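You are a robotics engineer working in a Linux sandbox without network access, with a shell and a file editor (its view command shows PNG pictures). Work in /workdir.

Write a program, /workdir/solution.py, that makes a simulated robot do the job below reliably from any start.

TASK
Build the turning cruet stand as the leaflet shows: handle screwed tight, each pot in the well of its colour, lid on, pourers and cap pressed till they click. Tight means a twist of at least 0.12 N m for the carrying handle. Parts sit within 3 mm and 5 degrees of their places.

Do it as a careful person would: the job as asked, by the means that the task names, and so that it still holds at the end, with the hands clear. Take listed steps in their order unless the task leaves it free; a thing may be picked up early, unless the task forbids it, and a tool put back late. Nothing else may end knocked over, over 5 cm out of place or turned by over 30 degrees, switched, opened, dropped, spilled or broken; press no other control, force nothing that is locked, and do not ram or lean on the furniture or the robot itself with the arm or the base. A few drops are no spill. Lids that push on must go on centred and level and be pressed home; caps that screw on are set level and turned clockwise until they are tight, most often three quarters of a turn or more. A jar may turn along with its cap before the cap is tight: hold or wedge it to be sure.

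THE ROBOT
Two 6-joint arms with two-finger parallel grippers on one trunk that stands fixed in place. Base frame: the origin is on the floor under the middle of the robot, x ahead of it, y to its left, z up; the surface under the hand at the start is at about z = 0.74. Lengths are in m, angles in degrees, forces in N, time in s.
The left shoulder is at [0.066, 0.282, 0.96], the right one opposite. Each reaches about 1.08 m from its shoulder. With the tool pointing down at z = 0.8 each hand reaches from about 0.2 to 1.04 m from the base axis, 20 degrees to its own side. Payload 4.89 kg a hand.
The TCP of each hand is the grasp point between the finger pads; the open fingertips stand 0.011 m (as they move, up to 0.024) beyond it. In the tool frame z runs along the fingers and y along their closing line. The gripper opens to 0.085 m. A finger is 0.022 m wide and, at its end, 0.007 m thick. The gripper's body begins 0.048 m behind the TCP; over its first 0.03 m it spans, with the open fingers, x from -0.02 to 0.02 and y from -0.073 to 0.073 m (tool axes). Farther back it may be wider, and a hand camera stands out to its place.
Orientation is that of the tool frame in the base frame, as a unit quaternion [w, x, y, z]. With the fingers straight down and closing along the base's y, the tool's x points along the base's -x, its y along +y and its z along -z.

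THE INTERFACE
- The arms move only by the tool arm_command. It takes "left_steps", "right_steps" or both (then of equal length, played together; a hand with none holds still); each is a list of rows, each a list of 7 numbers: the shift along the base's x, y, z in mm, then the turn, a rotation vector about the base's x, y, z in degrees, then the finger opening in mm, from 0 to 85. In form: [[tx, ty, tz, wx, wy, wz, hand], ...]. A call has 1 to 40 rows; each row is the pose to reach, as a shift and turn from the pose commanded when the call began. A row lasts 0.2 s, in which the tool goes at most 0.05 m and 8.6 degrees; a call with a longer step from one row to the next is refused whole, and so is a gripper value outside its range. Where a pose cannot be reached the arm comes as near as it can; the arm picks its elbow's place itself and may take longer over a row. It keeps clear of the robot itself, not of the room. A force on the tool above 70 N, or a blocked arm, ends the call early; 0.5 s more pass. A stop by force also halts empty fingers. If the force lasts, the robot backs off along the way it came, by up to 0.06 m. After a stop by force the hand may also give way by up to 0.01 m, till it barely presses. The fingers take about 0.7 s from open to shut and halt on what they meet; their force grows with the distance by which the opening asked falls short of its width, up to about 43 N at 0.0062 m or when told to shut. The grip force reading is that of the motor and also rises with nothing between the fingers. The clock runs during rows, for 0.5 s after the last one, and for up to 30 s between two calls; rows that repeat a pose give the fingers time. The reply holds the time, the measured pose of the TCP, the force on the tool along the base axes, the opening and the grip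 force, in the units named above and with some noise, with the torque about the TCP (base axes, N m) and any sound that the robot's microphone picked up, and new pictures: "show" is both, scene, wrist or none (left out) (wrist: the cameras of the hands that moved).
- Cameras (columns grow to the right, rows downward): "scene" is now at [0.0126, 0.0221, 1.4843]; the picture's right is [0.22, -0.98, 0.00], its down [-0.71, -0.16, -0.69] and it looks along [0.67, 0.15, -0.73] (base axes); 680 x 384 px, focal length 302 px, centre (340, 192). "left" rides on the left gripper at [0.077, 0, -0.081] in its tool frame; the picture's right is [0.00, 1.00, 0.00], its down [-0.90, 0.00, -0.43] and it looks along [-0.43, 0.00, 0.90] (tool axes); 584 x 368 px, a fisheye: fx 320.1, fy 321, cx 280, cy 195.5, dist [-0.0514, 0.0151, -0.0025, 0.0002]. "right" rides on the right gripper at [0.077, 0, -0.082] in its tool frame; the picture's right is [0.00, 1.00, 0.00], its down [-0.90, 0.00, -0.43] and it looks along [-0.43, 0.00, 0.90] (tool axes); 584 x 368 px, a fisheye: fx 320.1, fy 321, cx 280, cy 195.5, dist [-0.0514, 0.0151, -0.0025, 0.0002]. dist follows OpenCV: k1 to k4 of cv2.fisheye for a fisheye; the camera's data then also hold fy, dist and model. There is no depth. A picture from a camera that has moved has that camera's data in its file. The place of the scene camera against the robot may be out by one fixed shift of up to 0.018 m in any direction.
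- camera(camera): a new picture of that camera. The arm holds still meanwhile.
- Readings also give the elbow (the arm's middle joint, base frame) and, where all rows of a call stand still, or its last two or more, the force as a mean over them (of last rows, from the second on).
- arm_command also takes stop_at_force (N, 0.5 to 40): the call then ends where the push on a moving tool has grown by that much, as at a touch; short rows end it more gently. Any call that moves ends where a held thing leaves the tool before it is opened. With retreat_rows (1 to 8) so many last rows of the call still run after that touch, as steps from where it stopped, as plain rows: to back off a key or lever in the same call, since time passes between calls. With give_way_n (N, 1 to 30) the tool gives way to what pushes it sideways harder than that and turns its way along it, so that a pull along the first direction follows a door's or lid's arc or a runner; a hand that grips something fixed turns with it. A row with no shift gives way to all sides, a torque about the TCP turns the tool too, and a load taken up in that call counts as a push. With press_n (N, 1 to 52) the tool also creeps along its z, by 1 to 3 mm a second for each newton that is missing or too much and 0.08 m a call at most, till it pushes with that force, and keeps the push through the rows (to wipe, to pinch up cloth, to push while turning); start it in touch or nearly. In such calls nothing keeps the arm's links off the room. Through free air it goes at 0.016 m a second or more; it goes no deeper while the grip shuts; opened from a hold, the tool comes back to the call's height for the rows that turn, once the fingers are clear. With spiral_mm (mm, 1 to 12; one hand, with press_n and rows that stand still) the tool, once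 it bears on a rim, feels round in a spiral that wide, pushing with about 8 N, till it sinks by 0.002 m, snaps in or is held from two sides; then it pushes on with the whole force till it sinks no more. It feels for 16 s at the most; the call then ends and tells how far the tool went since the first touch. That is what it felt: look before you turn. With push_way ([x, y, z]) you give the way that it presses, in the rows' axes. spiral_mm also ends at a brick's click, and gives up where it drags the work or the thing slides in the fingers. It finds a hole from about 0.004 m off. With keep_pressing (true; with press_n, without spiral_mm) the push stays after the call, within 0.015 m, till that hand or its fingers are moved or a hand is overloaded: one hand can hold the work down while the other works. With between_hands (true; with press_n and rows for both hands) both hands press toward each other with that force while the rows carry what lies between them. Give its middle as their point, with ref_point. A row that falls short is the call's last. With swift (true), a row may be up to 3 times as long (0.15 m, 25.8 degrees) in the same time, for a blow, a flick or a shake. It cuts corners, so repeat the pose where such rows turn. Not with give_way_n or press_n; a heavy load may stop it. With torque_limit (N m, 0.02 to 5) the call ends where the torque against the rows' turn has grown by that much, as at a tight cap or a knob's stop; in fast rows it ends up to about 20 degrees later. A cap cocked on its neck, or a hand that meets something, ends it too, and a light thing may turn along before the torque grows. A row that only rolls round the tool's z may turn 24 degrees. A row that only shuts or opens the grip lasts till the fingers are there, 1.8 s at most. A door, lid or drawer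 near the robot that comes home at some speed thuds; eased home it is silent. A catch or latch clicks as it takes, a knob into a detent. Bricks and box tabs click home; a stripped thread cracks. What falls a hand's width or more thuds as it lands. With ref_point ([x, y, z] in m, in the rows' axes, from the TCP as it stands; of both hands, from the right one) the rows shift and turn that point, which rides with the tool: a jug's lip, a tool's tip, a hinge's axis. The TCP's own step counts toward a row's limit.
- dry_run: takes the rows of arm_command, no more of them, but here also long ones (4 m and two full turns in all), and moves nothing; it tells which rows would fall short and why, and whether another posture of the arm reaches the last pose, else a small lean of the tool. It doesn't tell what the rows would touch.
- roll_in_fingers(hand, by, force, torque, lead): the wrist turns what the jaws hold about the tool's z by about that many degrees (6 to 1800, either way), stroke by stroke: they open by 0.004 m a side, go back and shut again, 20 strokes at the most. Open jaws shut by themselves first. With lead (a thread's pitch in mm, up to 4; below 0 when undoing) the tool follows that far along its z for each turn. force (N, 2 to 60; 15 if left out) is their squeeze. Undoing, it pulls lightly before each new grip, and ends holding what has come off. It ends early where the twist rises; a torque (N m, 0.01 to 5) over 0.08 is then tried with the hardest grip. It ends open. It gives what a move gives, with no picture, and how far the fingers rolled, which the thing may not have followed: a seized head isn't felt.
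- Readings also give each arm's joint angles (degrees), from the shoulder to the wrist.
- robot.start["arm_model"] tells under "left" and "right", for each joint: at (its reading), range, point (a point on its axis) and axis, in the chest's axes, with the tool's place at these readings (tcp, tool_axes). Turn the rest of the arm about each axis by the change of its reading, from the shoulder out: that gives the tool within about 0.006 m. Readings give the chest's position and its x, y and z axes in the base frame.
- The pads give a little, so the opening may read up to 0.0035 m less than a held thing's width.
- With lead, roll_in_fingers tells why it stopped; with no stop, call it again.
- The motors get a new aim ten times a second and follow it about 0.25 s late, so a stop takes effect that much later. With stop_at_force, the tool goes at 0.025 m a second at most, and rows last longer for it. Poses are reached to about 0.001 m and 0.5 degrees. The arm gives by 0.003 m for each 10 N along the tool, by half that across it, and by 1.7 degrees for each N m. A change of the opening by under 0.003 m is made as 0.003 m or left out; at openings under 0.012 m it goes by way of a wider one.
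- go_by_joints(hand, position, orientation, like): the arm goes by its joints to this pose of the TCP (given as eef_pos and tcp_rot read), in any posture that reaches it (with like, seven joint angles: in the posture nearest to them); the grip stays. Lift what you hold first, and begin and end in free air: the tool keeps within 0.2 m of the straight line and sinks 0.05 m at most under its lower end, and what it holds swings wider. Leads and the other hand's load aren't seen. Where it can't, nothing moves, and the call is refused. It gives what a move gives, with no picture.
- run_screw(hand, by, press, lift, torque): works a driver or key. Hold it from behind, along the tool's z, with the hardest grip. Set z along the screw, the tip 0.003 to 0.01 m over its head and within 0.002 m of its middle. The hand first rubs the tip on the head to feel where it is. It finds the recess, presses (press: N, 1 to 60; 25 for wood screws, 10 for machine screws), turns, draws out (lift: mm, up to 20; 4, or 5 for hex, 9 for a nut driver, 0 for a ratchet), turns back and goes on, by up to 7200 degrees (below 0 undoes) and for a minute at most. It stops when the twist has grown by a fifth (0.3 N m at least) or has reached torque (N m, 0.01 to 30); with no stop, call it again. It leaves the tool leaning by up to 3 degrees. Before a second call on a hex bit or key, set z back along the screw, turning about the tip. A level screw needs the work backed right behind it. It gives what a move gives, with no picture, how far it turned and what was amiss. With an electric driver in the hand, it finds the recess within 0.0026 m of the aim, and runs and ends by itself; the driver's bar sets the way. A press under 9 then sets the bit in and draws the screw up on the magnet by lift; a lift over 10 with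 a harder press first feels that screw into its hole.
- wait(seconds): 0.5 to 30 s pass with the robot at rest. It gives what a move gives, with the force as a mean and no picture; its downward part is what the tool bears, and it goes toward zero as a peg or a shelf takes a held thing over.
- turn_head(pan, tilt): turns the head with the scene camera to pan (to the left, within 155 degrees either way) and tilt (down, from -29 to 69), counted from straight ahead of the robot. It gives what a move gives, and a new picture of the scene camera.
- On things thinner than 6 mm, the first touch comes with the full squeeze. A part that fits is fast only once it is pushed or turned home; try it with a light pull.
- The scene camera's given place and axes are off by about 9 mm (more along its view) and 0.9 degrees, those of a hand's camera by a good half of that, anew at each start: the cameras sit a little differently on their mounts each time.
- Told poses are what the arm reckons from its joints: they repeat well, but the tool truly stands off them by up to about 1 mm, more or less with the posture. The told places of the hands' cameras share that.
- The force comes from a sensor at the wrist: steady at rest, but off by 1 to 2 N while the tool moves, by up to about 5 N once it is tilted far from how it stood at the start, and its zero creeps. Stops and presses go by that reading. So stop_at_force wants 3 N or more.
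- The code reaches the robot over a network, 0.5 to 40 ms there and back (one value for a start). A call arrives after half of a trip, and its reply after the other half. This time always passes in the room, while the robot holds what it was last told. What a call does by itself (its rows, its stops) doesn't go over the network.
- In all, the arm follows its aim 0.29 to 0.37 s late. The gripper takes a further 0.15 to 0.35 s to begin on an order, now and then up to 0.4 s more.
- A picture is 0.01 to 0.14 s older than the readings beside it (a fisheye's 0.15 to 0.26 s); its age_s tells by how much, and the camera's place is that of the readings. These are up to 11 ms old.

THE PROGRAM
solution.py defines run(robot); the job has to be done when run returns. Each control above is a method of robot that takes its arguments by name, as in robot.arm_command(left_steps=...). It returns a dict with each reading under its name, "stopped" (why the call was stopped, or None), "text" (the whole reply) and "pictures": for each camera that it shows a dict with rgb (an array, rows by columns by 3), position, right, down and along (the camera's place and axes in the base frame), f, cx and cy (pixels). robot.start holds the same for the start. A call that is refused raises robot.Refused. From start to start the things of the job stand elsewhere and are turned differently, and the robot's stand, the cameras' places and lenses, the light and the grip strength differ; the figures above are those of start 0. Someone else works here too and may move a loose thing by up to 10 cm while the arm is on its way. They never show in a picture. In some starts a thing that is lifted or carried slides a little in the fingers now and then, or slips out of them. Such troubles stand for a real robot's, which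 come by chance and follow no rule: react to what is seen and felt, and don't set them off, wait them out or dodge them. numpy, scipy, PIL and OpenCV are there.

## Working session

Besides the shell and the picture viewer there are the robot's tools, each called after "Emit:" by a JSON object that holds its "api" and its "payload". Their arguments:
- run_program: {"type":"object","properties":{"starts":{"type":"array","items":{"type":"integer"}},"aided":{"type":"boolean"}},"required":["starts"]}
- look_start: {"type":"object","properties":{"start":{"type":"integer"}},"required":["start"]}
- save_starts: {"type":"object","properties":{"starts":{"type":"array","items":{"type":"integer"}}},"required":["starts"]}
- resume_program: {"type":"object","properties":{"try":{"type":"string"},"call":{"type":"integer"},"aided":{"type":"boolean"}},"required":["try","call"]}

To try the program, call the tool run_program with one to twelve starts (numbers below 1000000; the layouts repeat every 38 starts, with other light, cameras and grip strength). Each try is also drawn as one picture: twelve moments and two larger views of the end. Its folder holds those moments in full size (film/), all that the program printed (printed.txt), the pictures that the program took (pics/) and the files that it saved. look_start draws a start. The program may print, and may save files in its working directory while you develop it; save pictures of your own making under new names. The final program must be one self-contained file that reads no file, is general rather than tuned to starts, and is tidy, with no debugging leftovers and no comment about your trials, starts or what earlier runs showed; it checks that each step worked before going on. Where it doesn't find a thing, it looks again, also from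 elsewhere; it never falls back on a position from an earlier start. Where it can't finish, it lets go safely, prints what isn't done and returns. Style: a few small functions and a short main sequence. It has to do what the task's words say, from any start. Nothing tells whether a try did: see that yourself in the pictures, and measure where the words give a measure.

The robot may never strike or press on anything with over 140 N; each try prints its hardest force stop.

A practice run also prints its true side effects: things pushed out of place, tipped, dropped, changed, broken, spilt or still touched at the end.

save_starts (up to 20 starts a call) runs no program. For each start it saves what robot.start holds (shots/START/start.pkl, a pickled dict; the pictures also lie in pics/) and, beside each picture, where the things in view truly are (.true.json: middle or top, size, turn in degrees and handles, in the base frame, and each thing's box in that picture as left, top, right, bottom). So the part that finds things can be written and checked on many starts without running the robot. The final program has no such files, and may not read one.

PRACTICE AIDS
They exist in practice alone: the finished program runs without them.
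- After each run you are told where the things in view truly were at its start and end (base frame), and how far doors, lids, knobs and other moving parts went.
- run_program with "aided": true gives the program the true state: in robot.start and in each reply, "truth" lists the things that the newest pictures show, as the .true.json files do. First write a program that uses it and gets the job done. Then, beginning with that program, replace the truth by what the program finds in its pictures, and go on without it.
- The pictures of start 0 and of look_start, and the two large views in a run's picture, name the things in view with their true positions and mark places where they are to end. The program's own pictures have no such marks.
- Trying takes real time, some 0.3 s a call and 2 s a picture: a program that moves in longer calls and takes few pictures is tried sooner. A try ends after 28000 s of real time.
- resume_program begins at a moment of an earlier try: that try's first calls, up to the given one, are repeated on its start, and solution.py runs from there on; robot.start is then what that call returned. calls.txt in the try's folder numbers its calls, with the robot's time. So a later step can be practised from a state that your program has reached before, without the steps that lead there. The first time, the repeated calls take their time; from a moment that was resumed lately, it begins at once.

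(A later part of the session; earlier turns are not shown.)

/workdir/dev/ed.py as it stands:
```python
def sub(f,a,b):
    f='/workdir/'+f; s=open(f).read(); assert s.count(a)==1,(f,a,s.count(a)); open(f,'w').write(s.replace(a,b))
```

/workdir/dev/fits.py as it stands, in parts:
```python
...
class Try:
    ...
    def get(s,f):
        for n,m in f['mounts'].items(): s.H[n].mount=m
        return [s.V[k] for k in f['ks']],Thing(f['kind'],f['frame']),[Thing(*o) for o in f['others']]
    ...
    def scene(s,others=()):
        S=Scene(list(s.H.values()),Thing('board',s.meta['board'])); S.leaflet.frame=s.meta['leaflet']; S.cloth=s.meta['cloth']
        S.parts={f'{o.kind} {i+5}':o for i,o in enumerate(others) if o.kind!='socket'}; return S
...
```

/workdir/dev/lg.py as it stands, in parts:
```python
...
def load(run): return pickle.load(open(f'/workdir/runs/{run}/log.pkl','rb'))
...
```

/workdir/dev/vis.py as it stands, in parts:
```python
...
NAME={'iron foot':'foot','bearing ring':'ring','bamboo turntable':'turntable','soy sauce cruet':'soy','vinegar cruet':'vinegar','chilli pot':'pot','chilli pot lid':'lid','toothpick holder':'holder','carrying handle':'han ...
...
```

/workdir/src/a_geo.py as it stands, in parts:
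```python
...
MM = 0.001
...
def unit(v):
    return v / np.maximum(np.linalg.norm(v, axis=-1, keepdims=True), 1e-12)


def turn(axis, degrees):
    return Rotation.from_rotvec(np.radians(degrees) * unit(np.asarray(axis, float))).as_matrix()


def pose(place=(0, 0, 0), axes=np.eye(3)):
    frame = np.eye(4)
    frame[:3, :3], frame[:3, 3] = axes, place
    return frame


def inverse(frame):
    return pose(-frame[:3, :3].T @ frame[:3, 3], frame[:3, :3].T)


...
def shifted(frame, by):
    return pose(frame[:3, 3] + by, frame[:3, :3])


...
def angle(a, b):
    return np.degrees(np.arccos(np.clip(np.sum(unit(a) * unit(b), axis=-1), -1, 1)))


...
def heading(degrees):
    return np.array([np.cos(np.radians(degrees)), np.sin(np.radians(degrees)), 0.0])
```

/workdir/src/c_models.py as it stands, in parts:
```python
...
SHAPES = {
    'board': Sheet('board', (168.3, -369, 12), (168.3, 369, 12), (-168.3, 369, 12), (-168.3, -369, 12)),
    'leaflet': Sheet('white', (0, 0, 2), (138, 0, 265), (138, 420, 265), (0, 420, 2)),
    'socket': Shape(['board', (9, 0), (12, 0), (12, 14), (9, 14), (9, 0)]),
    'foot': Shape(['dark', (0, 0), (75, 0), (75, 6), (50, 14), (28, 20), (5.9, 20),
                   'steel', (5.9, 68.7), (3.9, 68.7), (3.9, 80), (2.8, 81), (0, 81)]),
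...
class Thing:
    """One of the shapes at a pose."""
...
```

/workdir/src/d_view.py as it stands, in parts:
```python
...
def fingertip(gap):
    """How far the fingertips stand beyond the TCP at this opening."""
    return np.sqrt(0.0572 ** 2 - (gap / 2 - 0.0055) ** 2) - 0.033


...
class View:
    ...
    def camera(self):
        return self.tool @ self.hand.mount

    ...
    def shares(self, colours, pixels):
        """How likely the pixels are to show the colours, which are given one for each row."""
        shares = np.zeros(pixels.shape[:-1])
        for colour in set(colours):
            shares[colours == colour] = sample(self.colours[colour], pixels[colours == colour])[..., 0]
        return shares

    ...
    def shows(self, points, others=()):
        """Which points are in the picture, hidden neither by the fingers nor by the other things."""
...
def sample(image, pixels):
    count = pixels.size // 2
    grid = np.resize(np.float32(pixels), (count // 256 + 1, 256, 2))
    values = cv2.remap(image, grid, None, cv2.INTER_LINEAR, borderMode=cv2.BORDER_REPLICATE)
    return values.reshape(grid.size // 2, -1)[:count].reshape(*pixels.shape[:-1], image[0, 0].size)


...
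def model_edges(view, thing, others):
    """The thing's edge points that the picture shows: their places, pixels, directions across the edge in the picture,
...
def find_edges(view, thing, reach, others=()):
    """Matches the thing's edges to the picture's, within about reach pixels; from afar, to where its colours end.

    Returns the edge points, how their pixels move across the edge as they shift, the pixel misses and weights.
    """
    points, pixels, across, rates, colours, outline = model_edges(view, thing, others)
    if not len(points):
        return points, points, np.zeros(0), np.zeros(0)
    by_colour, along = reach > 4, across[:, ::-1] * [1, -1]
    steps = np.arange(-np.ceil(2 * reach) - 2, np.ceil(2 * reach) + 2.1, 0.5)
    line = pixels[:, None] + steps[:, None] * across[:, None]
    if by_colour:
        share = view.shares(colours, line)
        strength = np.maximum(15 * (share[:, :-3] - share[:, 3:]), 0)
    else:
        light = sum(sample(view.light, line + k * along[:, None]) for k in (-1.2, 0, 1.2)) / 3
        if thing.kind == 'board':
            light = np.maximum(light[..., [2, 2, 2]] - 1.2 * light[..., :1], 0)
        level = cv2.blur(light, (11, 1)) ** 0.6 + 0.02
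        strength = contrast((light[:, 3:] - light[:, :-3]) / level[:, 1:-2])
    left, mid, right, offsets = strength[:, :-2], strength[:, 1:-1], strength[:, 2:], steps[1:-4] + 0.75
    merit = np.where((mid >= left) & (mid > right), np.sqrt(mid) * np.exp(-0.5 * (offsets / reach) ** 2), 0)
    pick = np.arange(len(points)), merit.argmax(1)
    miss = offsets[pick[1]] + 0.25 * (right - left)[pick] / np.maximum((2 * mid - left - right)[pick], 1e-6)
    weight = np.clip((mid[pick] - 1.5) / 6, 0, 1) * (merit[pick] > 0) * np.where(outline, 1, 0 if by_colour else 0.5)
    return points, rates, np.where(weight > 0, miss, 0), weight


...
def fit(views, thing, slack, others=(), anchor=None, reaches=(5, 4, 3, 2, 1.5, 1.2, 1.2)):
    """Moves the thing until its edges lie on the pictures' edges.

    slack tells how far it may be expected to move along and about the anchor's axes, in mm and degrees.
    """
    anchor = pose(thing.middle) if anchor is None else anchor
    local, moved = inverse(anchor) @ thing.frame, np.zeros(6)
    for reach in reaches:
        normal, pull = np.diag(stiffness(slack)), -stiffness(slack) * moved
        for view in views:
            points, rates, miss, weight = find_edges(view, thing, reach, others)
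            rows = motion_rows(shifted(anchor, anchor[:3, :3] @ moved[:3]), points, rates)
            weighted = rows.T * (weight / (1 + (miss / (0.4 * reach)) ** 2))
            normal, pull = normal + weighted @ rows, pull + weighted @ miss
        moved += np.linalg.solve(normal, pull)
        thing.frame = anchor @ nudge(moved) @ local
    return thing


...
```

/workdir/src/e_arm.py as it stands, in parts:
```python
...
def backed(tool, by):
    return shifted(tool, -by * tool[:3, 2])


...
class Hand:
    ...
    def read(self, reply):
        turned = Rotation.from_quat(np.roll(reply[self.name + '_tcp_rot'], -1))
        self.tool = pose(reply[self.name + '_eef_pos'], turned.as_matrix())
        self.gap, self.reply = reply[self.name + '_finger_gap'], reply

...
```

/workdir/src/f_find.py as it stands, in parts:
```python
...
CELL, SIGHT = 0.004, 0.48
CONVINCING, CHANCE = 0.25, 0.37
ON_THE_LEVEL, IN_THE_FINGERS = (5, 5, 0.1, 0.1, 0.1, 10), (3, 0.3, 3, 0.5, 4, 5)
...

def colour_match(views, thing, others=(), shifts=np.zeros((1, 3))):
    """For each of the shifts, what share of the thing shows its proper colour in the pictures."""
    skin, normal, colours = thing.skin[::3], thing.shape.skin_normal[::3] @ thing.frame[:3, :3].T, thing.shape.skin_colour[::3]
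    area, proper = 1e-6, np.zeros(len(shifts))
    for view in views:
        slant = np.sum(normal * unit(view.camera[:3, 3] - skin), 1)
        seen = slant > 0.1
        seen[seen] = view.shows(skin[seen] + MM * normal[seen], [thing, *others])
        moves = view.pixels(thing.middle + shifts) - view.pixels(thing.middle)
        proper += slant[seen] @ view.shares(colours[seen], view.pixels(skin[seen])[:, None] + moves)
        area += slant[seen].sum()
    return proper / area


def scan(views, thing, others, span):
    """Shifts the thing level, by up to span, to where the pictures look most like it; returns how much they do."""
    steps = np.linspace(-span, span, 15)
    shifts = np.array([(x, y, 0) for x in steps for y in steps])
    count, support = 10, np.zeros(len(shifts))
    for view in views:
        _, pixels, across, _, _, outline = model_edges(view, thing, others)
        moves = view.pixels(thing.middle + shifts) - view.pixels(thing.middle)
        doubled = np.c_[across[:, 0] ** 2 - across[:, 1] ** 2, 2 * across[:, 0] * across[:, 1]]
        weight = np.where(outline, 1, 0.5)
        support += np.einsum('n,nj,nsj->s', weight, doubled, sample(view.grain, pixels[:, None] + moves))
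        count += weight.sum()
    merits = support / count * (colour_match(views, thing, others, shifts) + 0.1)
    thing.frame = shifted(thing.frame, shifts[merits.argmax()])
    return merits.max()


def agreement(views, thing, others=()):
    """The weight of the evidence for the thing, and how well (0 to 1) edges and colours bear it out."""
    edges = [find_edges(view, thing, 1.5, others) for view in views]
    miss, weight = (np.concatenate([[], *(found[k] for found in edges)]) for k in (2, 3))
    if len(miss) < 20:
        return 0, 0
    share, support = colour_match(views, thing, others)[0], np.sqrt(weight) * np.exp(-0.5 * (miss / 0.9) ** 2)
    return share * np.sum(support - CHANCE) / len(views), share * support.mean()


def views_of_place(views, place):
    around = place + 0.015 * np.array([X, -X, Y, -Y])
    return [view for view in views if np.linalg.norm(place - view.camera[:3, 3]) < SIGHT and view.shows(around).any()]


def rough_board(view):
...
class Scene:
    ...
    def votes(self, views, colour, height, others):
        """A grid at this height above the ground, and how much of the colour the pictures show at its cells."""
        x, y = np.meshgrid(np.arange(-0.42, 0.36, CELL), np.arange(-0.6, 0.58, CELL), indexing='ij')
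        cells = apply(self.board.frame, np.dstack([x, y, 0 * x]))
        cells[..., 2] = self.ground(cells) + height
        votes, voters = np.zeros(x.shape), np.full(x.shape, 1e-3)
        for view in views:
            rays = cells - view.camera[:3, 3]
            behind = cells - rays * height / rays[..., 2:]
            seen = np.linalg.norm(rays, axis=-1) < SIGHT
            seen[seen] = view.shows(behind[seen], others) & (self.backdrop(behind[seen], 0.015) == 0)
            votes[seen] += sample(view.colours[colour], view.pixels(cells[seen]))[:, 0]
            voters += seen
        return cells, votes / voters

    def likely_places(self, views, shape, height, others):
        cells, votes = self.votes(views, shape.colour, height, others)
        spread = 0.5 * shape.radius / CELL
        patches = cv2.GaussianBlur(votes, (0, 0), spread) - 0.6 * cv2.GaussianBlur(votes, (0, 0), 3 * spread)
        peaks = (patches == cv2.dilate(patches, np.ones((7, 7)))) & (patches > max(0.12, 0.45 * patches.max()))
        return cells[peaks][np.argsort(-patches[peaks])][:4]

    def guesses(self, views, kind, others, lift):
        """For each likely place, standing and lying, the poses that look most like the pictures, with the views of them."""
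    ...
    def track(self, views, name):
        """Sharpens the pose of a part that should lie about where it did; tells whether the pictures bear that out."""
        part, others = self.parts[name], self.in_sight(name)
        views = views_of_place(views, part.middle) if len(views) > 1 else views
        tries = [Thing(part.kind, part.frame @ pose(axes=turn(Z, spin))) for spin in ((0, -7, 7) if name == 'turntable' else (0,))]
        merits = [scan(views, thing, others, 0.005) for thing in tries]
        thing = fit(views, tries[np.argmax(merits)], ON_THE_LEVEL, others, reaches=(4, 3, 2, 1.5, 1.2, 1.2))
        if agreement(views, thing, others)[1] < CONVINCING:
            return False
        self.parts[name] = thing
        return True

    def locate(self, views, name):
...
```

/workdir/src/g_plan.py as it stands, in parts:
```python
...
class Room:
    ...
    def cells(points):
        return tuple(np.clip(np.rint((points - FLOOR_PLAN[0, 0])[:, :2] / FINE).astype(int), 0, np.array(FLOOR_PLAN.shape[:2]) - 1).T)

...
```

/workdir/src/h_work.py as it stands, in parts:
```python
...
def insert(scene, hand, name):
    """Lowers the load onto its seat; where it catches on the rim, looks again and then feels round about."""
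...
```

View /tmp/m.png

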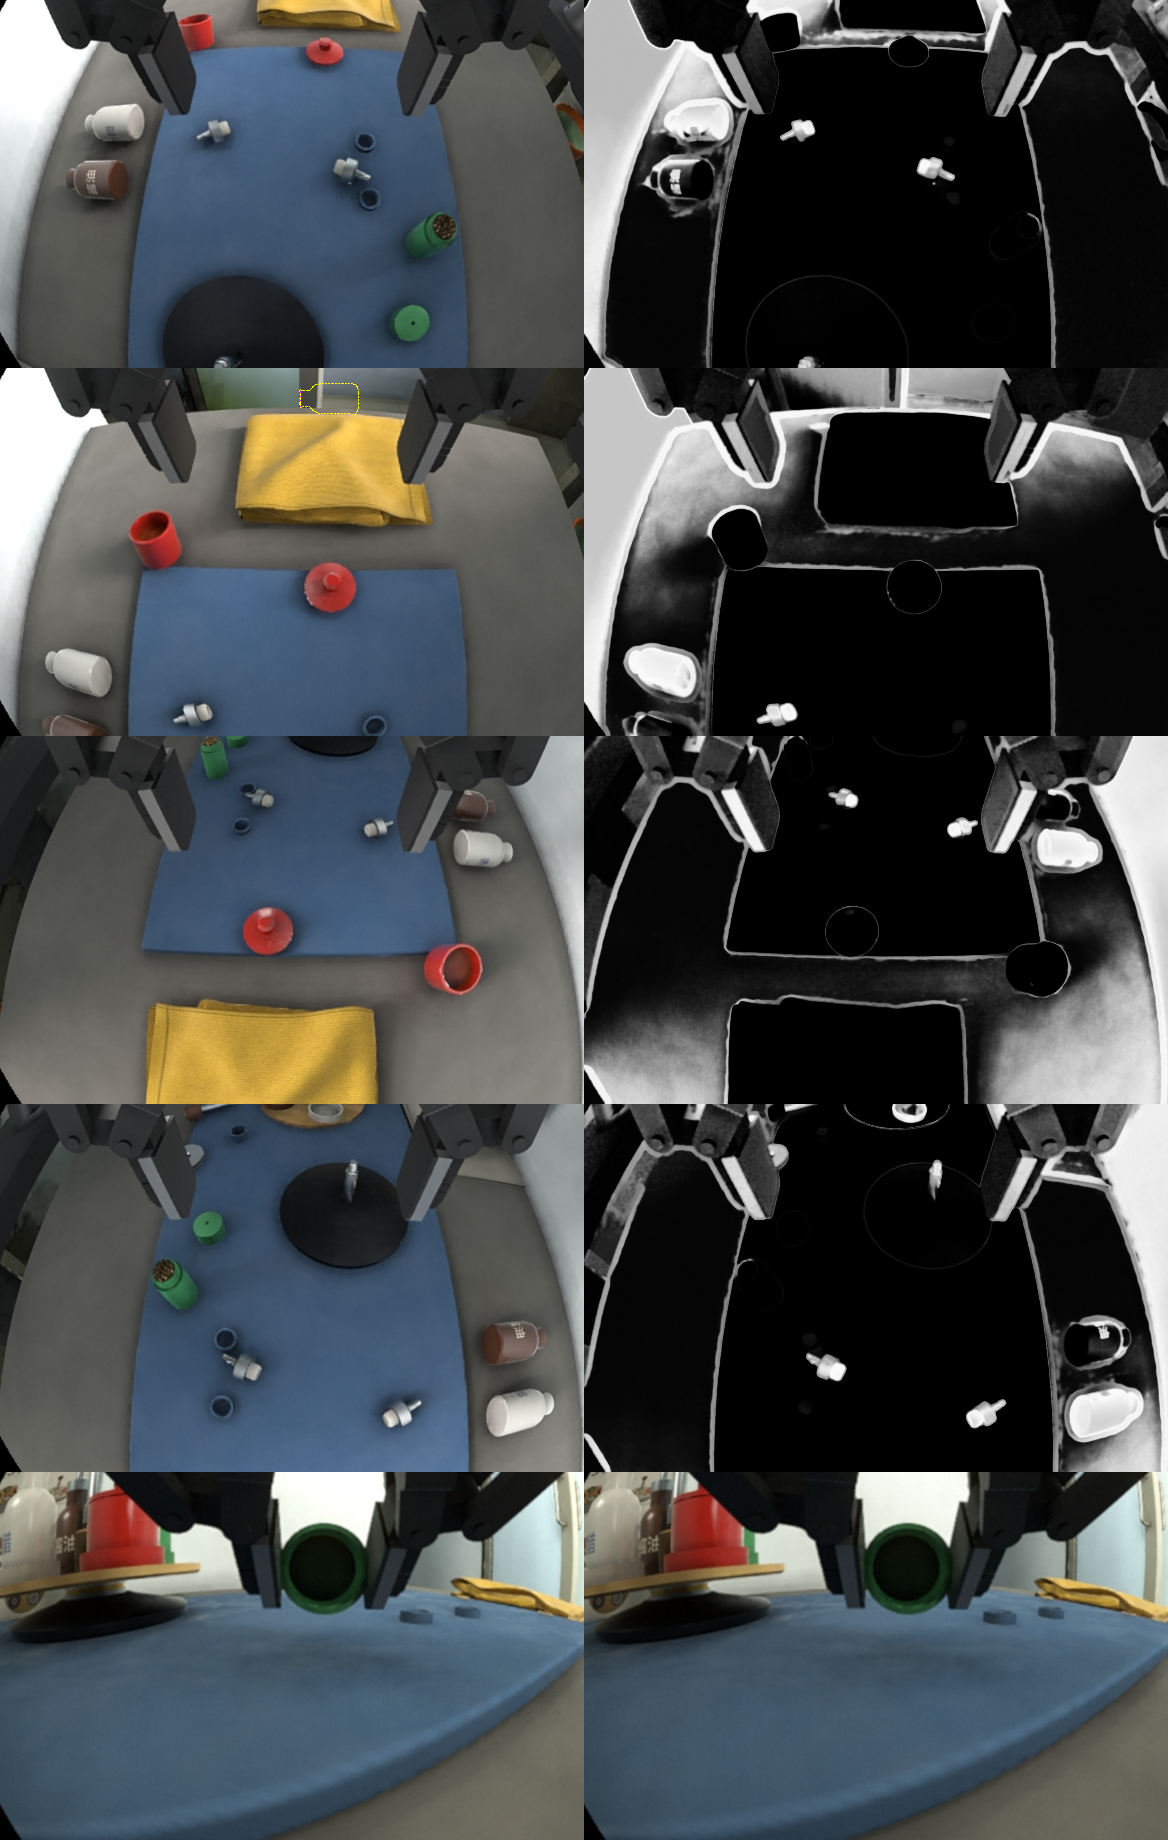

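```bash
cd /workdir/dev; cat > /tmp/a.py <<'E'
import sys; sys.path.insert(0,'/workdir/dev')
from fits import *
T=Try('016_start12')
f=[f for f in T.fits if f['kind']=='vinegar'][0]; V,t,o=T.get(f); S=T.scene(o)
for h in (SHAPES['vinegar'].heart[2],.022): print(S.likely_places(V,t.shape,h,o))
for near,g in S.guesses(V,'vinegar',o,0):
    for first in ((4,),(9,6,5)):
        th=fit(near,Thing(g.kind,g.frame),(8,8,3,10,10,15),o,reaches=(*first,3,3,2,1.5,1.2)); print(len(near),th.middle,th.axis,np.round(agreement(near,th,o),2),colour_match(near,th,o))
E
python /tmp/a.py | head -50
cat > bench2.py <<'E'
"""close views: support and share at true poses and after tracking from displaced ones"""
from fits import *
from collections import defaultdict
def parts(V,t,o):
    e=[find_edges(v,t,1.5,o) for v in V]; miss,w=(np.concatenate([[],*(x[k] for x in e)]) for k in (2,3))
    return (np.mean(np.sqrt(w)*np.exp(-.5*(miss/.9)**2)) if len(miss)>=20 else 0),colour_match(V,t,o)[0],agreement(V,t,o)[1]
def true_of(v,t):
    ts=[x for x in v.truth or [] if NAME.get(x['name'])==t.kind]
    return min(ts,key=lambda x:np.linalg.norm(t.middle-x['centre'])) if ts else None
if __name__=='__main__':
  rng=np.random.default_rng(0); R=defaultdict(list); F=defaultdict(list)
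  for run in sys.argv[1:]:
    T=Try(run); seen=set()
    for f in T.fits:
        if len(f['ks'])!=1 or (f['ks'][0],f['kind']) in seen or f['ks'][0]>420: continue
        seen.add((f['ks'][0],f['kind'])); V,t,o=T.get(f); x=true_of(V[0],t)
        if not x or np.linalg.norm(t.middle-x['centre'])>.004 or abs(t.tilt-x['tilt'])>8: continue
        R[t.kind,f['what']=='load'].append((*parts(V,t,o),run[4:],f['ks'][0]))
        if f['what']=='track':
            S=T.scene(o); d=rng.choice([.012,.02,.035,.06])
            S.parts[t.kind]=Thing(t.kind,shifted(t.frame,d*heading(rng.uniform(0,360))))
            C=CONVINCING; CONVINCING=-1; S.track(V,t.kind); CONVINCING=C; g=S.parts[t.kind]
            if np.linalg.norm(g.middle-t.middle)>.003: F[t.kind].append((*parts(V,g,o),d))
  for key in sorted(R):
    r=sorted(R[key],key=lambda x:x[2]); a=np.array([x[:3] for x in r])
    print(key,len(r),'min',a.min(0).round(2),'med',np.median(a,0).round(2),'worst',[x[3:] for x in r[:2]],'' if key[1] or not F[key[0]] else ('FALSE max',np.array(F[key[0]])[:,:3].max(0).round(2)))
E
python bench2.py 016_start{2,3,6,12}
```

```text
[[ 0.987  0.163  0.777]
 [ 0.946 -0.157  0.777]
 [ 0.894 -0.157  0.777]
 [ 0.817 -0.473  0.777]]
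[[ 0.902 -0.153  0.762]
 [ 0.958 -0.153  0.762]
 [ 0.527  0.18   0.774]
 [ 0.665 -0.512  0.762]]
2 [0.984 0.173 0.784] [0.457 0.004 0.889] [-16.72   0.18] [0.799]
2 [0.964 0.179 0.784] [ 0.54  -0.019  0.842] [-23.73   0.18] [0.86]
2 [0.995 0.176 0.778] [ 0.084 -0.051  0.995] [-22.4    0.16] [0.812]
2 [0.986 0.184 0.78 ] [ 0.076 -0.127  0.989] [-26.02   0.17] [0.869]
4 [ 0.935 -0.154  0.778] [ 0.007 -0.025  1.   ] [-31.06   0.13] [0.807]
4 [ 0.936 -0.155  0.776] [ 0.065 -0.02   0.998] [-32.23   0.13] [0.812]
4 [ 0.933 -0.158  0.783] [ 0.474 -0.131  0.871] [-33.19   0.11] [0.804]
4 [ 0.925 -0.156  0.78 ] [ 0.588 -0.022  0.809] [-33.93   0.13] [0.844]
4 [ 0.897 -0.154  0.78 ] [ 0.153  0.004 -0.988] [-2.73  0.29] [0.859]
4 [ 0.904 -0.154  0.77 ] [-0.009 -0.004 -1.   ] [2.13 0.32] [0.834]
4 [ 0.893 -0.154  0.787] [-0.435 -0.001  0.901] [-10.66   0.25] [0.851]
4 [ 0.893 -0.156  0.787] [-0.438 -0.044  0.898] [-11.59   0.25] [0.856]
1 [ 0.814 -0.47   0.783] [0.037 0.368 0.929] [-16.62   0.11] [0.519]
1 [ 0.816 -0.467  0.782] [-0.053  0.391  0.919] [-16.2    0.12] [0.55]
1 [ 0.818 -0.48   0.779] [-0.008  0.021 -1.   ] [-9.66  0.09] [0.401]
1 [ 0.817 -0.476  0.778] [ 0.02   0.026 -0.999] [-10.45   0.09] [0.413]
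4 [ 0.909 -0.154  0.763] [-0.998  0.041  0.05 ] [11.06  0.38] [0.858]
4 [ 0.91  -0.154  0.763] [-0.999  0.034  0.026] [12.04  0.39] [0.856]
4 [ 0.909 -0.154  0.763] [-0.998 -0.013  0.059] [12.92  0.39] [0.859]
4 [ 0.909 -0.154  0.763] [-0.999 -0.002  0.033] [12.95  0.39] [0.858]
4 [ 0.907 -0.154  0.762] [ 0.963 -0.201  0.177] [-5.94  0.25] [0.78]
4 [ 0.906 -0.155  0.763] [ 0.965 -0.203  0.168] [-7.22  0.24] [0.782]
4 [ 0.945 -0.155  0.761] [ 0.994 -0.063 -0.09 ] [-2.01  0.31] [0.88]
4 [ 0.942 -0.155  0.762] [ 1.    -0.022  0.013] [1.33 0.34] [0.888]
4 [ 0.944 -0.153  0.761] [ 0.997  0.035 -0.067] [-1.87  0.31] [0.878]
4 [ 0.943 -0.154  0.762] [ 1.     0.004 -0.009] [1.72 0.34] [0.882]
4 [0.536 0.166 0.772] [-0.348 -0.934 -0.084] [-9.91  0.11] [0.526]
4 [0.535 0.166 0.771] [-0.322 -0.946 -0.044] [-9.36  0.12] [0.535]
4 [0.52  0.192 0.773] [-0.992  0.123  0.   ] [-10.4   0.1] [0.522]
4 [0.517 0.188 0.771] [-0.982  0.151  0.114] [-10.49   0.1 ] [0.539]
4 [0.523 0.195 0.771] [-0.851  0.525  0.022] [-9.44  0.11] [0.531]
4 [0.524 0.197 0.771] [-0.788  0.616  0.004] [-10.41   0.1 ] [0.53]
1 [ 0.657 -0.524  0.762] [ 0.999  0.045 -0.021] [17.39  0.34] [0.672]
1 [ 0.657 -0.524  0.762] [ 0.999  0.045 -0.021] [17.42  0.34] [0.672]
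1 [ 0.655 -0.523  0.762] [-0.993  0.111  0.044] [-0.88  0.24] [0.663]
1 [ 0.654 -0.523  0.762] [-0.987  0.157  0.044] [-6.49  0.2 ] [0.666]
('cap', False) 9 min [0.57 0.9  0.53] med [0.79 0.93 0.75] worst [('start3', 304), ('start2', 368)] ('FALSE max', array([0.12, 0.6 , 0.06]))
('cap', True) 4 min [0.76 0.83 0.67] med [0.83 0.95 0.77] worst [('start6', 346), ('start2', 361)] 
('foot', False) 11 min [0. 0. 0.] med [0.68 0.91 0.51] worst [('start3', 102), ('start12', 104)] ('FALSE max', array([0.23, 0.88, 0.02]))
('handle', False) 14 min [0.24 0.51 0.15] med [0.54 0.66 0.36] worst [('start12', 92), ('start3', 90)] ('FALSE max', array([0.12, 0.49, 0.05]))
('handle', True) 10 min [0.54 0.57 0.31] med [0.75 0.63 0.47] worst [('start12', 83), ('start2', 151)] 
('holder', False) 13 min [0.53 0.64 0.38] med [0.59 0.81 0.48] worst [('start3', 122), ('start6', 156)] ('FALSE max', array([0.38, 0.95, 0.37]))
('holder', True) 5 min [0.47 0.66 0.31] med [0.53 0.75 0.38] worst [('start3', 118), ('start6', 152)] 
('lid', False) 10 min [0.62 0.7  0.48] med [0.74 0.81 0.61] worst [('start2', 333), ('start2', 323)] ('FALSE max', array([0.13, 0.66, 0.07]))
('lid', True) 5 min [0.46 0.56 0.26] med [0.6  0.59 0.37] worst [('start2', 329), ('start3', 295)] 
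('pot', False) 11 min [0.63 0.58 0.4 ] med [0.73 0.64 0.5 ] worst [('start3', 295), ('start6', 162)] ('FALSE max', array([0.87, 0.75, 0.57]))
('pot', True) 4 min [0.67 0.61 0.41] med [0.69 0.64 0.44] worst [('start3', 133), ('start6', 168)] 
('pourer', False) 30 min [0.47 0.67 0.39] med [0.6  0.82 0.48] worst [('start2', 240), ('start3', 236)] ('FALSE max', array([0.4 , 0.83, 0.33]))
('pourer', True) 15 min [0.57 0.55 0.36] med [0.63 0.65 0.42] worst [('start3', 277), ('start3', 242)] 
('ring', False) 10 min [0.63 0.72 0.46] med [0.68 0.9  0.61] worst [('start2', 26), ('start6', 24)] ('FALSE max', array([0.29, 0.95, 0.28]))
('ring', True) 5 min [0.58 0.78 0.45] med [0.65 0.87 0.57] worst [('start6', 30), ('start12', 31)] 
('soy', False) 9 min [0.52 0.59 0.32] med [0.61 0.65 0.4 ] worst [('start3', 277), ('start6', 279)] ('FALSE max', array([0.27, 0.54, 0.12]))
('soy', True) 3 min [0.62 0.66 0.41] med [0.63 0.68 0.43] worst [('start2', 229), ('start3', 195)] 
('turntable', False) 38 min [0.4  0.65 0.3 ] med [0.63 0.78 0.51] worst [('start3', 277), ('start3', 295)] ('FALSE max', array([0.34, 0.74, 0.25]))
('turntable', True) 4 min [0.51 0.65 0.36] med [0.56 0.73 0.39] worst [('start3', 46), ('start12', 46)] 
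('vinegar', False) 15 min [0.68 0.81 0.59] med [0.76 0.86 0.65] worst [('start3', 184), ('start2', 218)] ('FALSE max', array([0.15, 0.72, 0.1 ]))
('vinegar', True) 6 min [0.65 0.67 0.49] med [0.74 0.76 0.55] worst [('start3', 180), ('start3', 164)] 
```

```bash
cd /workdir; python - <<'E'
import sys; sys.path.insert(0,'dev')
from ed import sub
f='src/d_view.py'
sub(f,"    Returns the edge points, how their pixels move across the edge as they shift, the pixel misses and weights.","    Returns the edge points, how their pixels move across the edge as they shift, the pixel misses, weights and colours.")
sub(f,"return points, points, np.zeros(0), np.zeros(0)","return points, points, np.zeros(0), np.zeros(0), colours")
sub(f,"return points, rates, np.where(weight > 0, miss, 0), weight","return points, rates, np.where(weight > 0, miss, 0), weight, colours")
s=open('/workdir/'+f).read(); s=s.replace("points, rates, miss, weight = find_edges","points, rates, miss, weight, _ = find_edges"); open('/workdir/'+f,'w').write(s)
f='src/f_find.py'
s=open('/workdir/'+f).read(); i=s.index('def colour_match'); j=s.index('def scan')
s=s[:i]+'''def trust(thing, colours):
    """Bright steel mirrors what is round it, so it counts for little on a part that has another colour to go by."""
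    return np.where((colours == 'steel') & (thing.shape.colour != 'steel'), 0.3, 1)


def colour_match(views, thing, others=(), shifts=np.zeros((1, 3))):
    """For each of the shifts, what share of the thing shows its proper colour in the pictures; deep shade counts half."""
    skin, normal, colours = thing.skin[::3], thing.shape.skin_normal[::3] @ thing.frame[:3, :3].T, thing.shape.skin_colour[::3]
    area, proper = 1e-6, np.zeros(len(shifts))
    for view in views:
        slant = np.sum(normal * unit(view.camera[:3, 3] - skin), 1)
        seen = slant > 0.1
        seen[seen] = view.shows(skin[seen] + MM * normal[seen], [thing, *others])
        pixels = view.pixels(skin[seen])[:, None] + view.pixels(thing.middle + shifts) - view.pixels(thing.middle)
        weight = (slant * trust(thing, colours))[seen]
        proper += weight @ np.minimum(view.shares(colours[seen], pixels) + 0.5 * sample(view.colours['dark'], pixels)[..., 0], 1)
        area += weight.sum()
    return proper / area


'''+s[j:]
i=s.index('def agreement'); j=s.index('def views_of_place')
s=s[:i]+'''def agreement(views, thing, others=()):
    """The weight of the evidence for the thing, and how well (0 to 1) edges and colours bear it out."""
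    count, total, support = 0, 0, 0
    for view in views:
        _, rates, miss, weight, colours = find_edges(view, thing, 1.5, others)
        allowed = np.hypot(0.75, 0.4 * MM * np.linalg.norm(rates, axis=1))
        support += trust(thing, colours) @ (np.sqrt(weight) * np.exp(-0.5 * (miss / allowed) ** 2))
        count, total = count + len(miss), total + trust(thing, colours).sum()
    if count < 20:
        return 0, 0
    share = colour_match(views, thing, others)[0]
    return share * (support - CHANCE * total) / np.sqrt(len(views)), share * support / total


'''+s[j:]
open('/workdir/'+f,'w').write(s)
sub(f,'''        _, pixels, across, _, _, outline = model_edges(view, thing, others)''','''        _, pixels, across, _, colours, outline = model_edges(view, thing, others)''')
sub(f,"weight = np.where(outline, 1, 0.5)\n","weight = np.where(outline, 1, 0.5) * trust(thing, colours)\n")
sub(f,'''        cells, votes = self.votes(views, shape.colour, height, others)
        spread = 0.5 * shape.radius / CELL
        patches = cv2.GaussianBlur(votes, (0, 0), spread) - 0.6 * cv2.GaussianBlur(votes, (0, 0), 3 * spread)
        peaks = (patches == cv2.dilate(patches, np.ones((7, 7)))) & (patches > max(0.12, 0.45 * patches.max()))
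        return cells[peaks][np.argsort(-patches[peaks])][:4]
''','''        """The middles of the patches that have the shape's colour and about its width or its length."""
        (cells, votes), places = self.votes(views, shape.colour, height, others), []
        for spread, count in ((0.5 * shape.radius / CELL, 4), (0.45 * shape.bound / CELL, 2)):
            patches = cv2.GaussianBlur(votes, (0, 0), spread) - 0.6 * cv2.GaussianBlur(votes, (0, 0), 3 * spread)
            peaks = (patches == cv2.dilate(patches, np.ones((7, 7)))) & (patches > max(0.12, 0.45 * patches.max()))
            places += [place for place in cells[peaks][np.argsort(-patches[peaks])][:count]
                       if all(np.linalg.norm(place - other) > 0.009 for other in places)]
        return places
''')
sub(f,"np.arange(-0.42, 0.36, CELL), np.arange(-0.6, 0.58, CELL)","np.arange(-0.42, 0.36, CELL), np.arange(-0.58, 0.58, CELL)")
sub(f,'''        tries = [Thing(part.kind, part.frame @ pose(axes=turn(Z, spin))) for spin in ((0, -7, 7) if name == 'turntable' else (0,))]
        merits = [scan(views, thing, others, 0.005) for thing in tries]
        thing = fit(views, tries[np.argmax(merits)], ON_THE_LEVEL, others, reaches=(4, 3, 2, 1.5, 1.2, 1.2))
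        if agreement(views, thing, others)[1] < CONVINCING:
            return False
        self.parts[name] = thing
        return True
''','''        spins, tries = (0, -7, 7) if name == 'turntable' else (0, -12, 12) if 45 < part.tilt < 135 else (0,), []
        for spin, span in itertools.product(spins, (0.004, 0.014)):
            thing = Thing(part.kind, pose(part.middle, turn(Z, spin)) @ pose(-part.middle) @ part.frame)
            scan(views, thing, others, span)
            fit(views, thing, ON_THE_LEVEL, others, reaches=(4, 3, 2, 1.5, 1.2, 1.2))
            tries.append((agreement(views, thing, others)[1], thing))
        match, thing = max(tries, key=lambda entry: entry[0])
        if match > CONVINCING:
            self.parts[name] = thing
        return match > CONVINCING
''')
E
cd dev; sed -i 's/    return (np.mean(np.sqrt(w).*$/    m=agreement(V,t,o)[1]; s=colour_match(V,t,o)[0]; return m\/max(s,1e-3),s,m/' bench2.py; python bench2.py 016_start{2,3,6,12} &
cat > bench3.py <<'E'
"""in-hand estimates against the truth"""
from bench2 import *
def cases(run):
    T=Try(run); L=load(run); last={}; out=[]; shut=None
    for f in T.fits:
        if f['what']!='load':
            if len(f['ks'])==1: last[f['ks'][0],f['kind']]=f
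            continue
        k=f['ks'][0]; V,t,o=T.get(f); v=V[0]; x=true_of(v,t); n=v.hand.name
        ks=max(j for j in range(1,k) if L[j][0]=='arm_command' and L[j][1].get(n+'_steps',[[1]])[0][-1]==0 and L[j-1][1].get(n+'_steps',[[0]])[0][-1]>0)
        kt=max(j for j,kind in last if j<ks and kind==t.kind); v.hand.read(L[ks][2]); prior=inverse(v.hand.tool)@last[kt,t.kind]['frame']
        if x and k<420: out.append((T,f,prior,x))
    return out
if __name__=='__main__':
  E=defaultdict(list)
  for run in sys.argv[1:]:
    for T,f,prior,x in cases(run):
        V,t,o=T.get(f); v=V[0]; R=v.tool[:3,:3]; row=[]; pads=backed(v.tool,.008-fingertip(v.gap)); lean=angle(prior[:3,2],-Z)
        for nm,slack in (('prior',None),('loose',(3,.3,3,.5,4,5)),('z',(.05,.3,3,.1,.05,5)),('mid',(.15,.3,.15,.1,.2,5))):
            g=Thing(t.kind,v.tool@prior)
            if slack: fit(V,g,slack,o,pads,(4,3,2,1.5,1.2,1.2))
            e=(g.middle-x['centre']+[0,0,.0005*(t.kind=='foot')-.0005*(t.kind in('holder','cap'))])@R*1000; a=agreement(V,g,o)[1]
            E[nm,lean<8].append([*e,g.tilt-x['tilt'],a]); row.append(f'{e[0]:5.1f}{e[1]:5.1f}{e[2]:5.1f} {g.tilt-x["tilt"]:4.1f} {a:.2f}')
        if max(abs(z) for nm in ('prior','z') for z in E[nm,lean<8][-1][:4])>1.6: print(run[4:],f['ks'][0],f'{t.kind:9} {lean:3.0f}',' | '.join(row))
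  for k in E: a=np.array(E[k]); print(k,len(a),'rms',np.sqrt(np.mean(a[:,:4]**2,0)).round(2),'median abs',np.median(np.abs(a),0).round(2))
E
python bench3.py 016_start{2,3,6,12} > /tmp/o3; wait; cat /tmp/o3
```

```text
('cap', False) 9 min [0.62 0.9  0.58] med [0.83 0.94 0.79] worst [('start3', 304), ('start2', 368)] ('FALSE max', array([0.15, 0.44, 0.05]))
('cap', True) 4 min [0.81 0.83 0.7 ] med [0.86 0.95 0.81] worst [('start6', 346), ('start2', 361)] 
('foot', False) 11 min [0. 0. 0.] med [0.7  0.96 0.56] worst [('start3', 102), ('start12', 104)] ('FALSE max', array([0.18, 0.9 , 0.02]))
('handle', False) 14 min [0.34 0.59 0.26] med [0.61 0.76 0.47] worst [('start12', 92), ('start3', 90)] ('FALSE max', array([0.13, 0.57, 0.07]))
('handle', True) 10 min [0.63 0.6  0.41] med [0.8  0.65 0.51] worst [('start12', 83), ('start2', 151)] 
('holder', False) 13 min [0.56 0.64 0.41] med [0.63 0.82 0.52] worst [('start3', 122), ('start6', 156)] ('FALSE max', array([0.46, 0.96, 0.44]))
('holder', True) 5 min [0.55 0.66 0.37] med [0.59 0.78 0.45] worst [('start3', 118), ('start6', 152)] 
('lid', False) 10 min [0.67 0.7  0.51] med [0.76 0.81 0.63] worst [('start2', 333), ('start2', 323)] ('FALSE max', array([0.14, 0.53, 0.07]))
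('lid', True) 5 min [0.55 0.57 0.31] med [0.67 0.59 0.41] worst [('start2', 329), ('start3', 295)] 
('pot', False) 11 min [0.67 0.58 0.43] med [0.76 0.64 0.52] worst [('start3', 295), ('start6', 162)] ('FALSE max', array([0.88, 0.66, 0.58]))
('pot', True) 4 min [0.72 0.61 0.44] med [0.73 0.64 0.47] worst [('start3', 133), ('start6', 168)] 
('pourer', False) 30 min [0.51 0.74 0.43] med [0.63 0.84 0.52] worst [('start2', 240), ('start3', 255)] ('FALSE max', array([0.43, 0.85, 0.37]))
('pourer', True) 15 min [0.64 0.67 0.51] med [0.7  0.78 0.55] worst [('start3', 277), ('start3', 226)] 
('ring', False) 10 min [0.67 0.75 0.51] med [0.71 0.92 0.65] worst [('start2', 26), ('start6', 24)] ('FALSE max', array([0.29, 0.92, 0.26]))
('ring', True) 5 min [0.64 0.82 0.53] med [0.71 0.9  0.64] worst [('start6', 30), ('start12', 31)] 
('soy', False) 9 min [0.54 0.6  0.36] med [0.67 0.67 0.44] worst [('start3', 277), ('start6', 279)] ('FALSE max', array([0.45, 0.77, 0.35]))
('soy', True) 3 min [0.71 0.69 0.5 ] med [0.72 0.7  0.5 ] worst [('start3', 195), ('start2', 229)] 
('turntable', False) 38 min [0.41 0.66 0.31] med [0.65 0.78 0.52] worst [('start3', 277), ('start3', 295)] ('FALSE max', array([0.4 , 0.93, 0.33]))
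('turntable', True) 4 min [0.54 0.65 0.39] med [0.61 0.73 0.42] worst [('start3', 46), ('start12', 46)] 
('vinegar', False) 15 min [0.73 0.82 0.63] med [0.8  0.87 0.69] worst [('start3', 184), ('start3', 242)] ('FALSE max', array([0.43, 0.79, 0.34]))
('vinegar', True) 6 min [0.72 0.67 0.54] med [0.81 0.77 0.61] worst [('start3', 180), ('start3', 164)] 
start2 32 ring        0   0.1 -0.3 -0.1 -1.8 0.49 |  -0.7 -0.2  1.6 -0.1 0.59 |   0.1 -0.1  0.5 -1.8 0.57 |   0.1 -0.2 -0.1 -1.8 0.50
start2 89 holder     50   1.1 -0.4 -0.4 -2.9 0.39 |  -0.1 -0.1  1.2 -0.6 0.58 |   1.1 -0.2  0.6 -3.0 0.47 |   1.1 -0.3 -0.4 -2.8 0.40
start2 329 lid        40   0.4 -1.5  0.1 -1.8 0.19 |  -0.3 -1.1  0.7 -0.7 0.25 |   0.5 -1.2 -0.3 -1.0 0.23 |   0.5 -1.1  0.0 -0.9 0.23
start3 102 handle      0  -6.7  0.1  0.8 -14.9 0.30 |  -8.0  0.2  2.3 -13.9 0.40 |  -6.7  0.2  0.7 -14.9 0.31 |  -6.7  0.2  0.8 -14.9 0.31
start6 168 pot         0  -2.1 -0.9 -0.1  0.1 0.31 |  -1.7 -0.4 -0.3  0.2 0.42 |  -2.1 -0.4  0.0  0.1 0.42 |  -2.0 -0.4 -0.1  0.1 0.42
start6 298 lid         1  -1.9  0.1 -0.3  0.2 0.26 |  -0.9  0.3 -0.7  1.4 0.39 |  -1.9  0.2  1.0  0.2 0.32 |  -1.9  0.2 -0.3  0.2 0.27
start6 314 lid         0  -1.0  0.3  0.5 -0.7 0.35 |  -0.4  0.4  0.3  1.1 0.41 |  -1.0  0.4  1.6 -0.7 0.38 |  -1.0  0.4  0.5 -0.7 0.35
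start12 83 handle     40  -1.5 -0.3  1.8 -0.7 0.31 |  -1.8 -0.2  1.4 -0.1 0.40 |  -1.5 -0.2  1.2 -0.6 0.37 |  -1.6 -0.2  1.8 -0.6 0.32
start12 104 handle      0  -7.3  0.6  2.4 -12.6 0.31 |  -7.8  0.7  2.7 -12.2 0.42 |  -7.3  0.6  1.7 -12.6 0.39 |  -7.3  0.6  2.4 -12.6 0.32
start12 107 handle      0  -7.5 -0.4  2.0 14.4 0.25 |  -8.0 -0.3  1.9 13.8 0.37 |  -7.5 -0.3  1.0 14.4 0.34 |  -7.5 -0.3  2.0 14.4 0.26
start12 114 handle      0  -8.5  0.3  2.7 14.5 0.26 |  -9.6  0.4  3.1 14.2 0.39 |  -8.5  0.4  1.8 14.5 0.33 |  -8.5  0.4  2.7 14.5 0.25
start12 149 handle      0  -2.7 -0.3  5.4  0.2 0.31 |  -2.1 -0.2  3.5  0.9 0.59 |  -2.7 -0.3  3.6  0.2 0.57 |  -2.7 -0.3  5.4  0.2 0.32
start12 153 handle      0  -2.9  0.2  5.3 -0.4 0.30 |  -2.3  0.3  3.5 -0.4 0.57 |  -2.9  0.2  3.5 -0.4 0.56 |  -2.9  0.2  5.3 -0.4 0.30
('prior', np.True_) 43 rms [2.46 0.44 1.38 4.33] median abs [0.41 0.3  0.32 0.22 0.4 ]
('loose', np.True_) 43 rms [2.7  0.38 1.44 4.17] median abs [0.5  0.3  0.83 0.38 0.48]
('z', np.True_) 43 rms [2.46 0.37 1.13 4.33] median abs [0.41 0.29 0.72 0.21 0.48]
('mid', np.True_) 43 rms [2.46 0.38 1.38 4.34] median abs [0.42 0.3  0.36 0.24 0.46]
('prior', np.False_) 20 rms [0.8  0.68 0.65 0.89] median abs [0.49 0.36 0.3  0.45 0.42]
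('loose', np.False_) 20 rms [0.92 0.55 0.84 0.64] median abs [0.47 0.31 0.62 0.47 0.53]
('z', np.False_) 20 rms [0.8  0.56 0.63 0.83] median abs [0.49 0.32 0.46 0.5  0.5 ]
('mid', np.False_) 20 rms [0.8  0.56 0.65 0.79] median abs [0.48 0.3  0.32 0.48 0.49]
```

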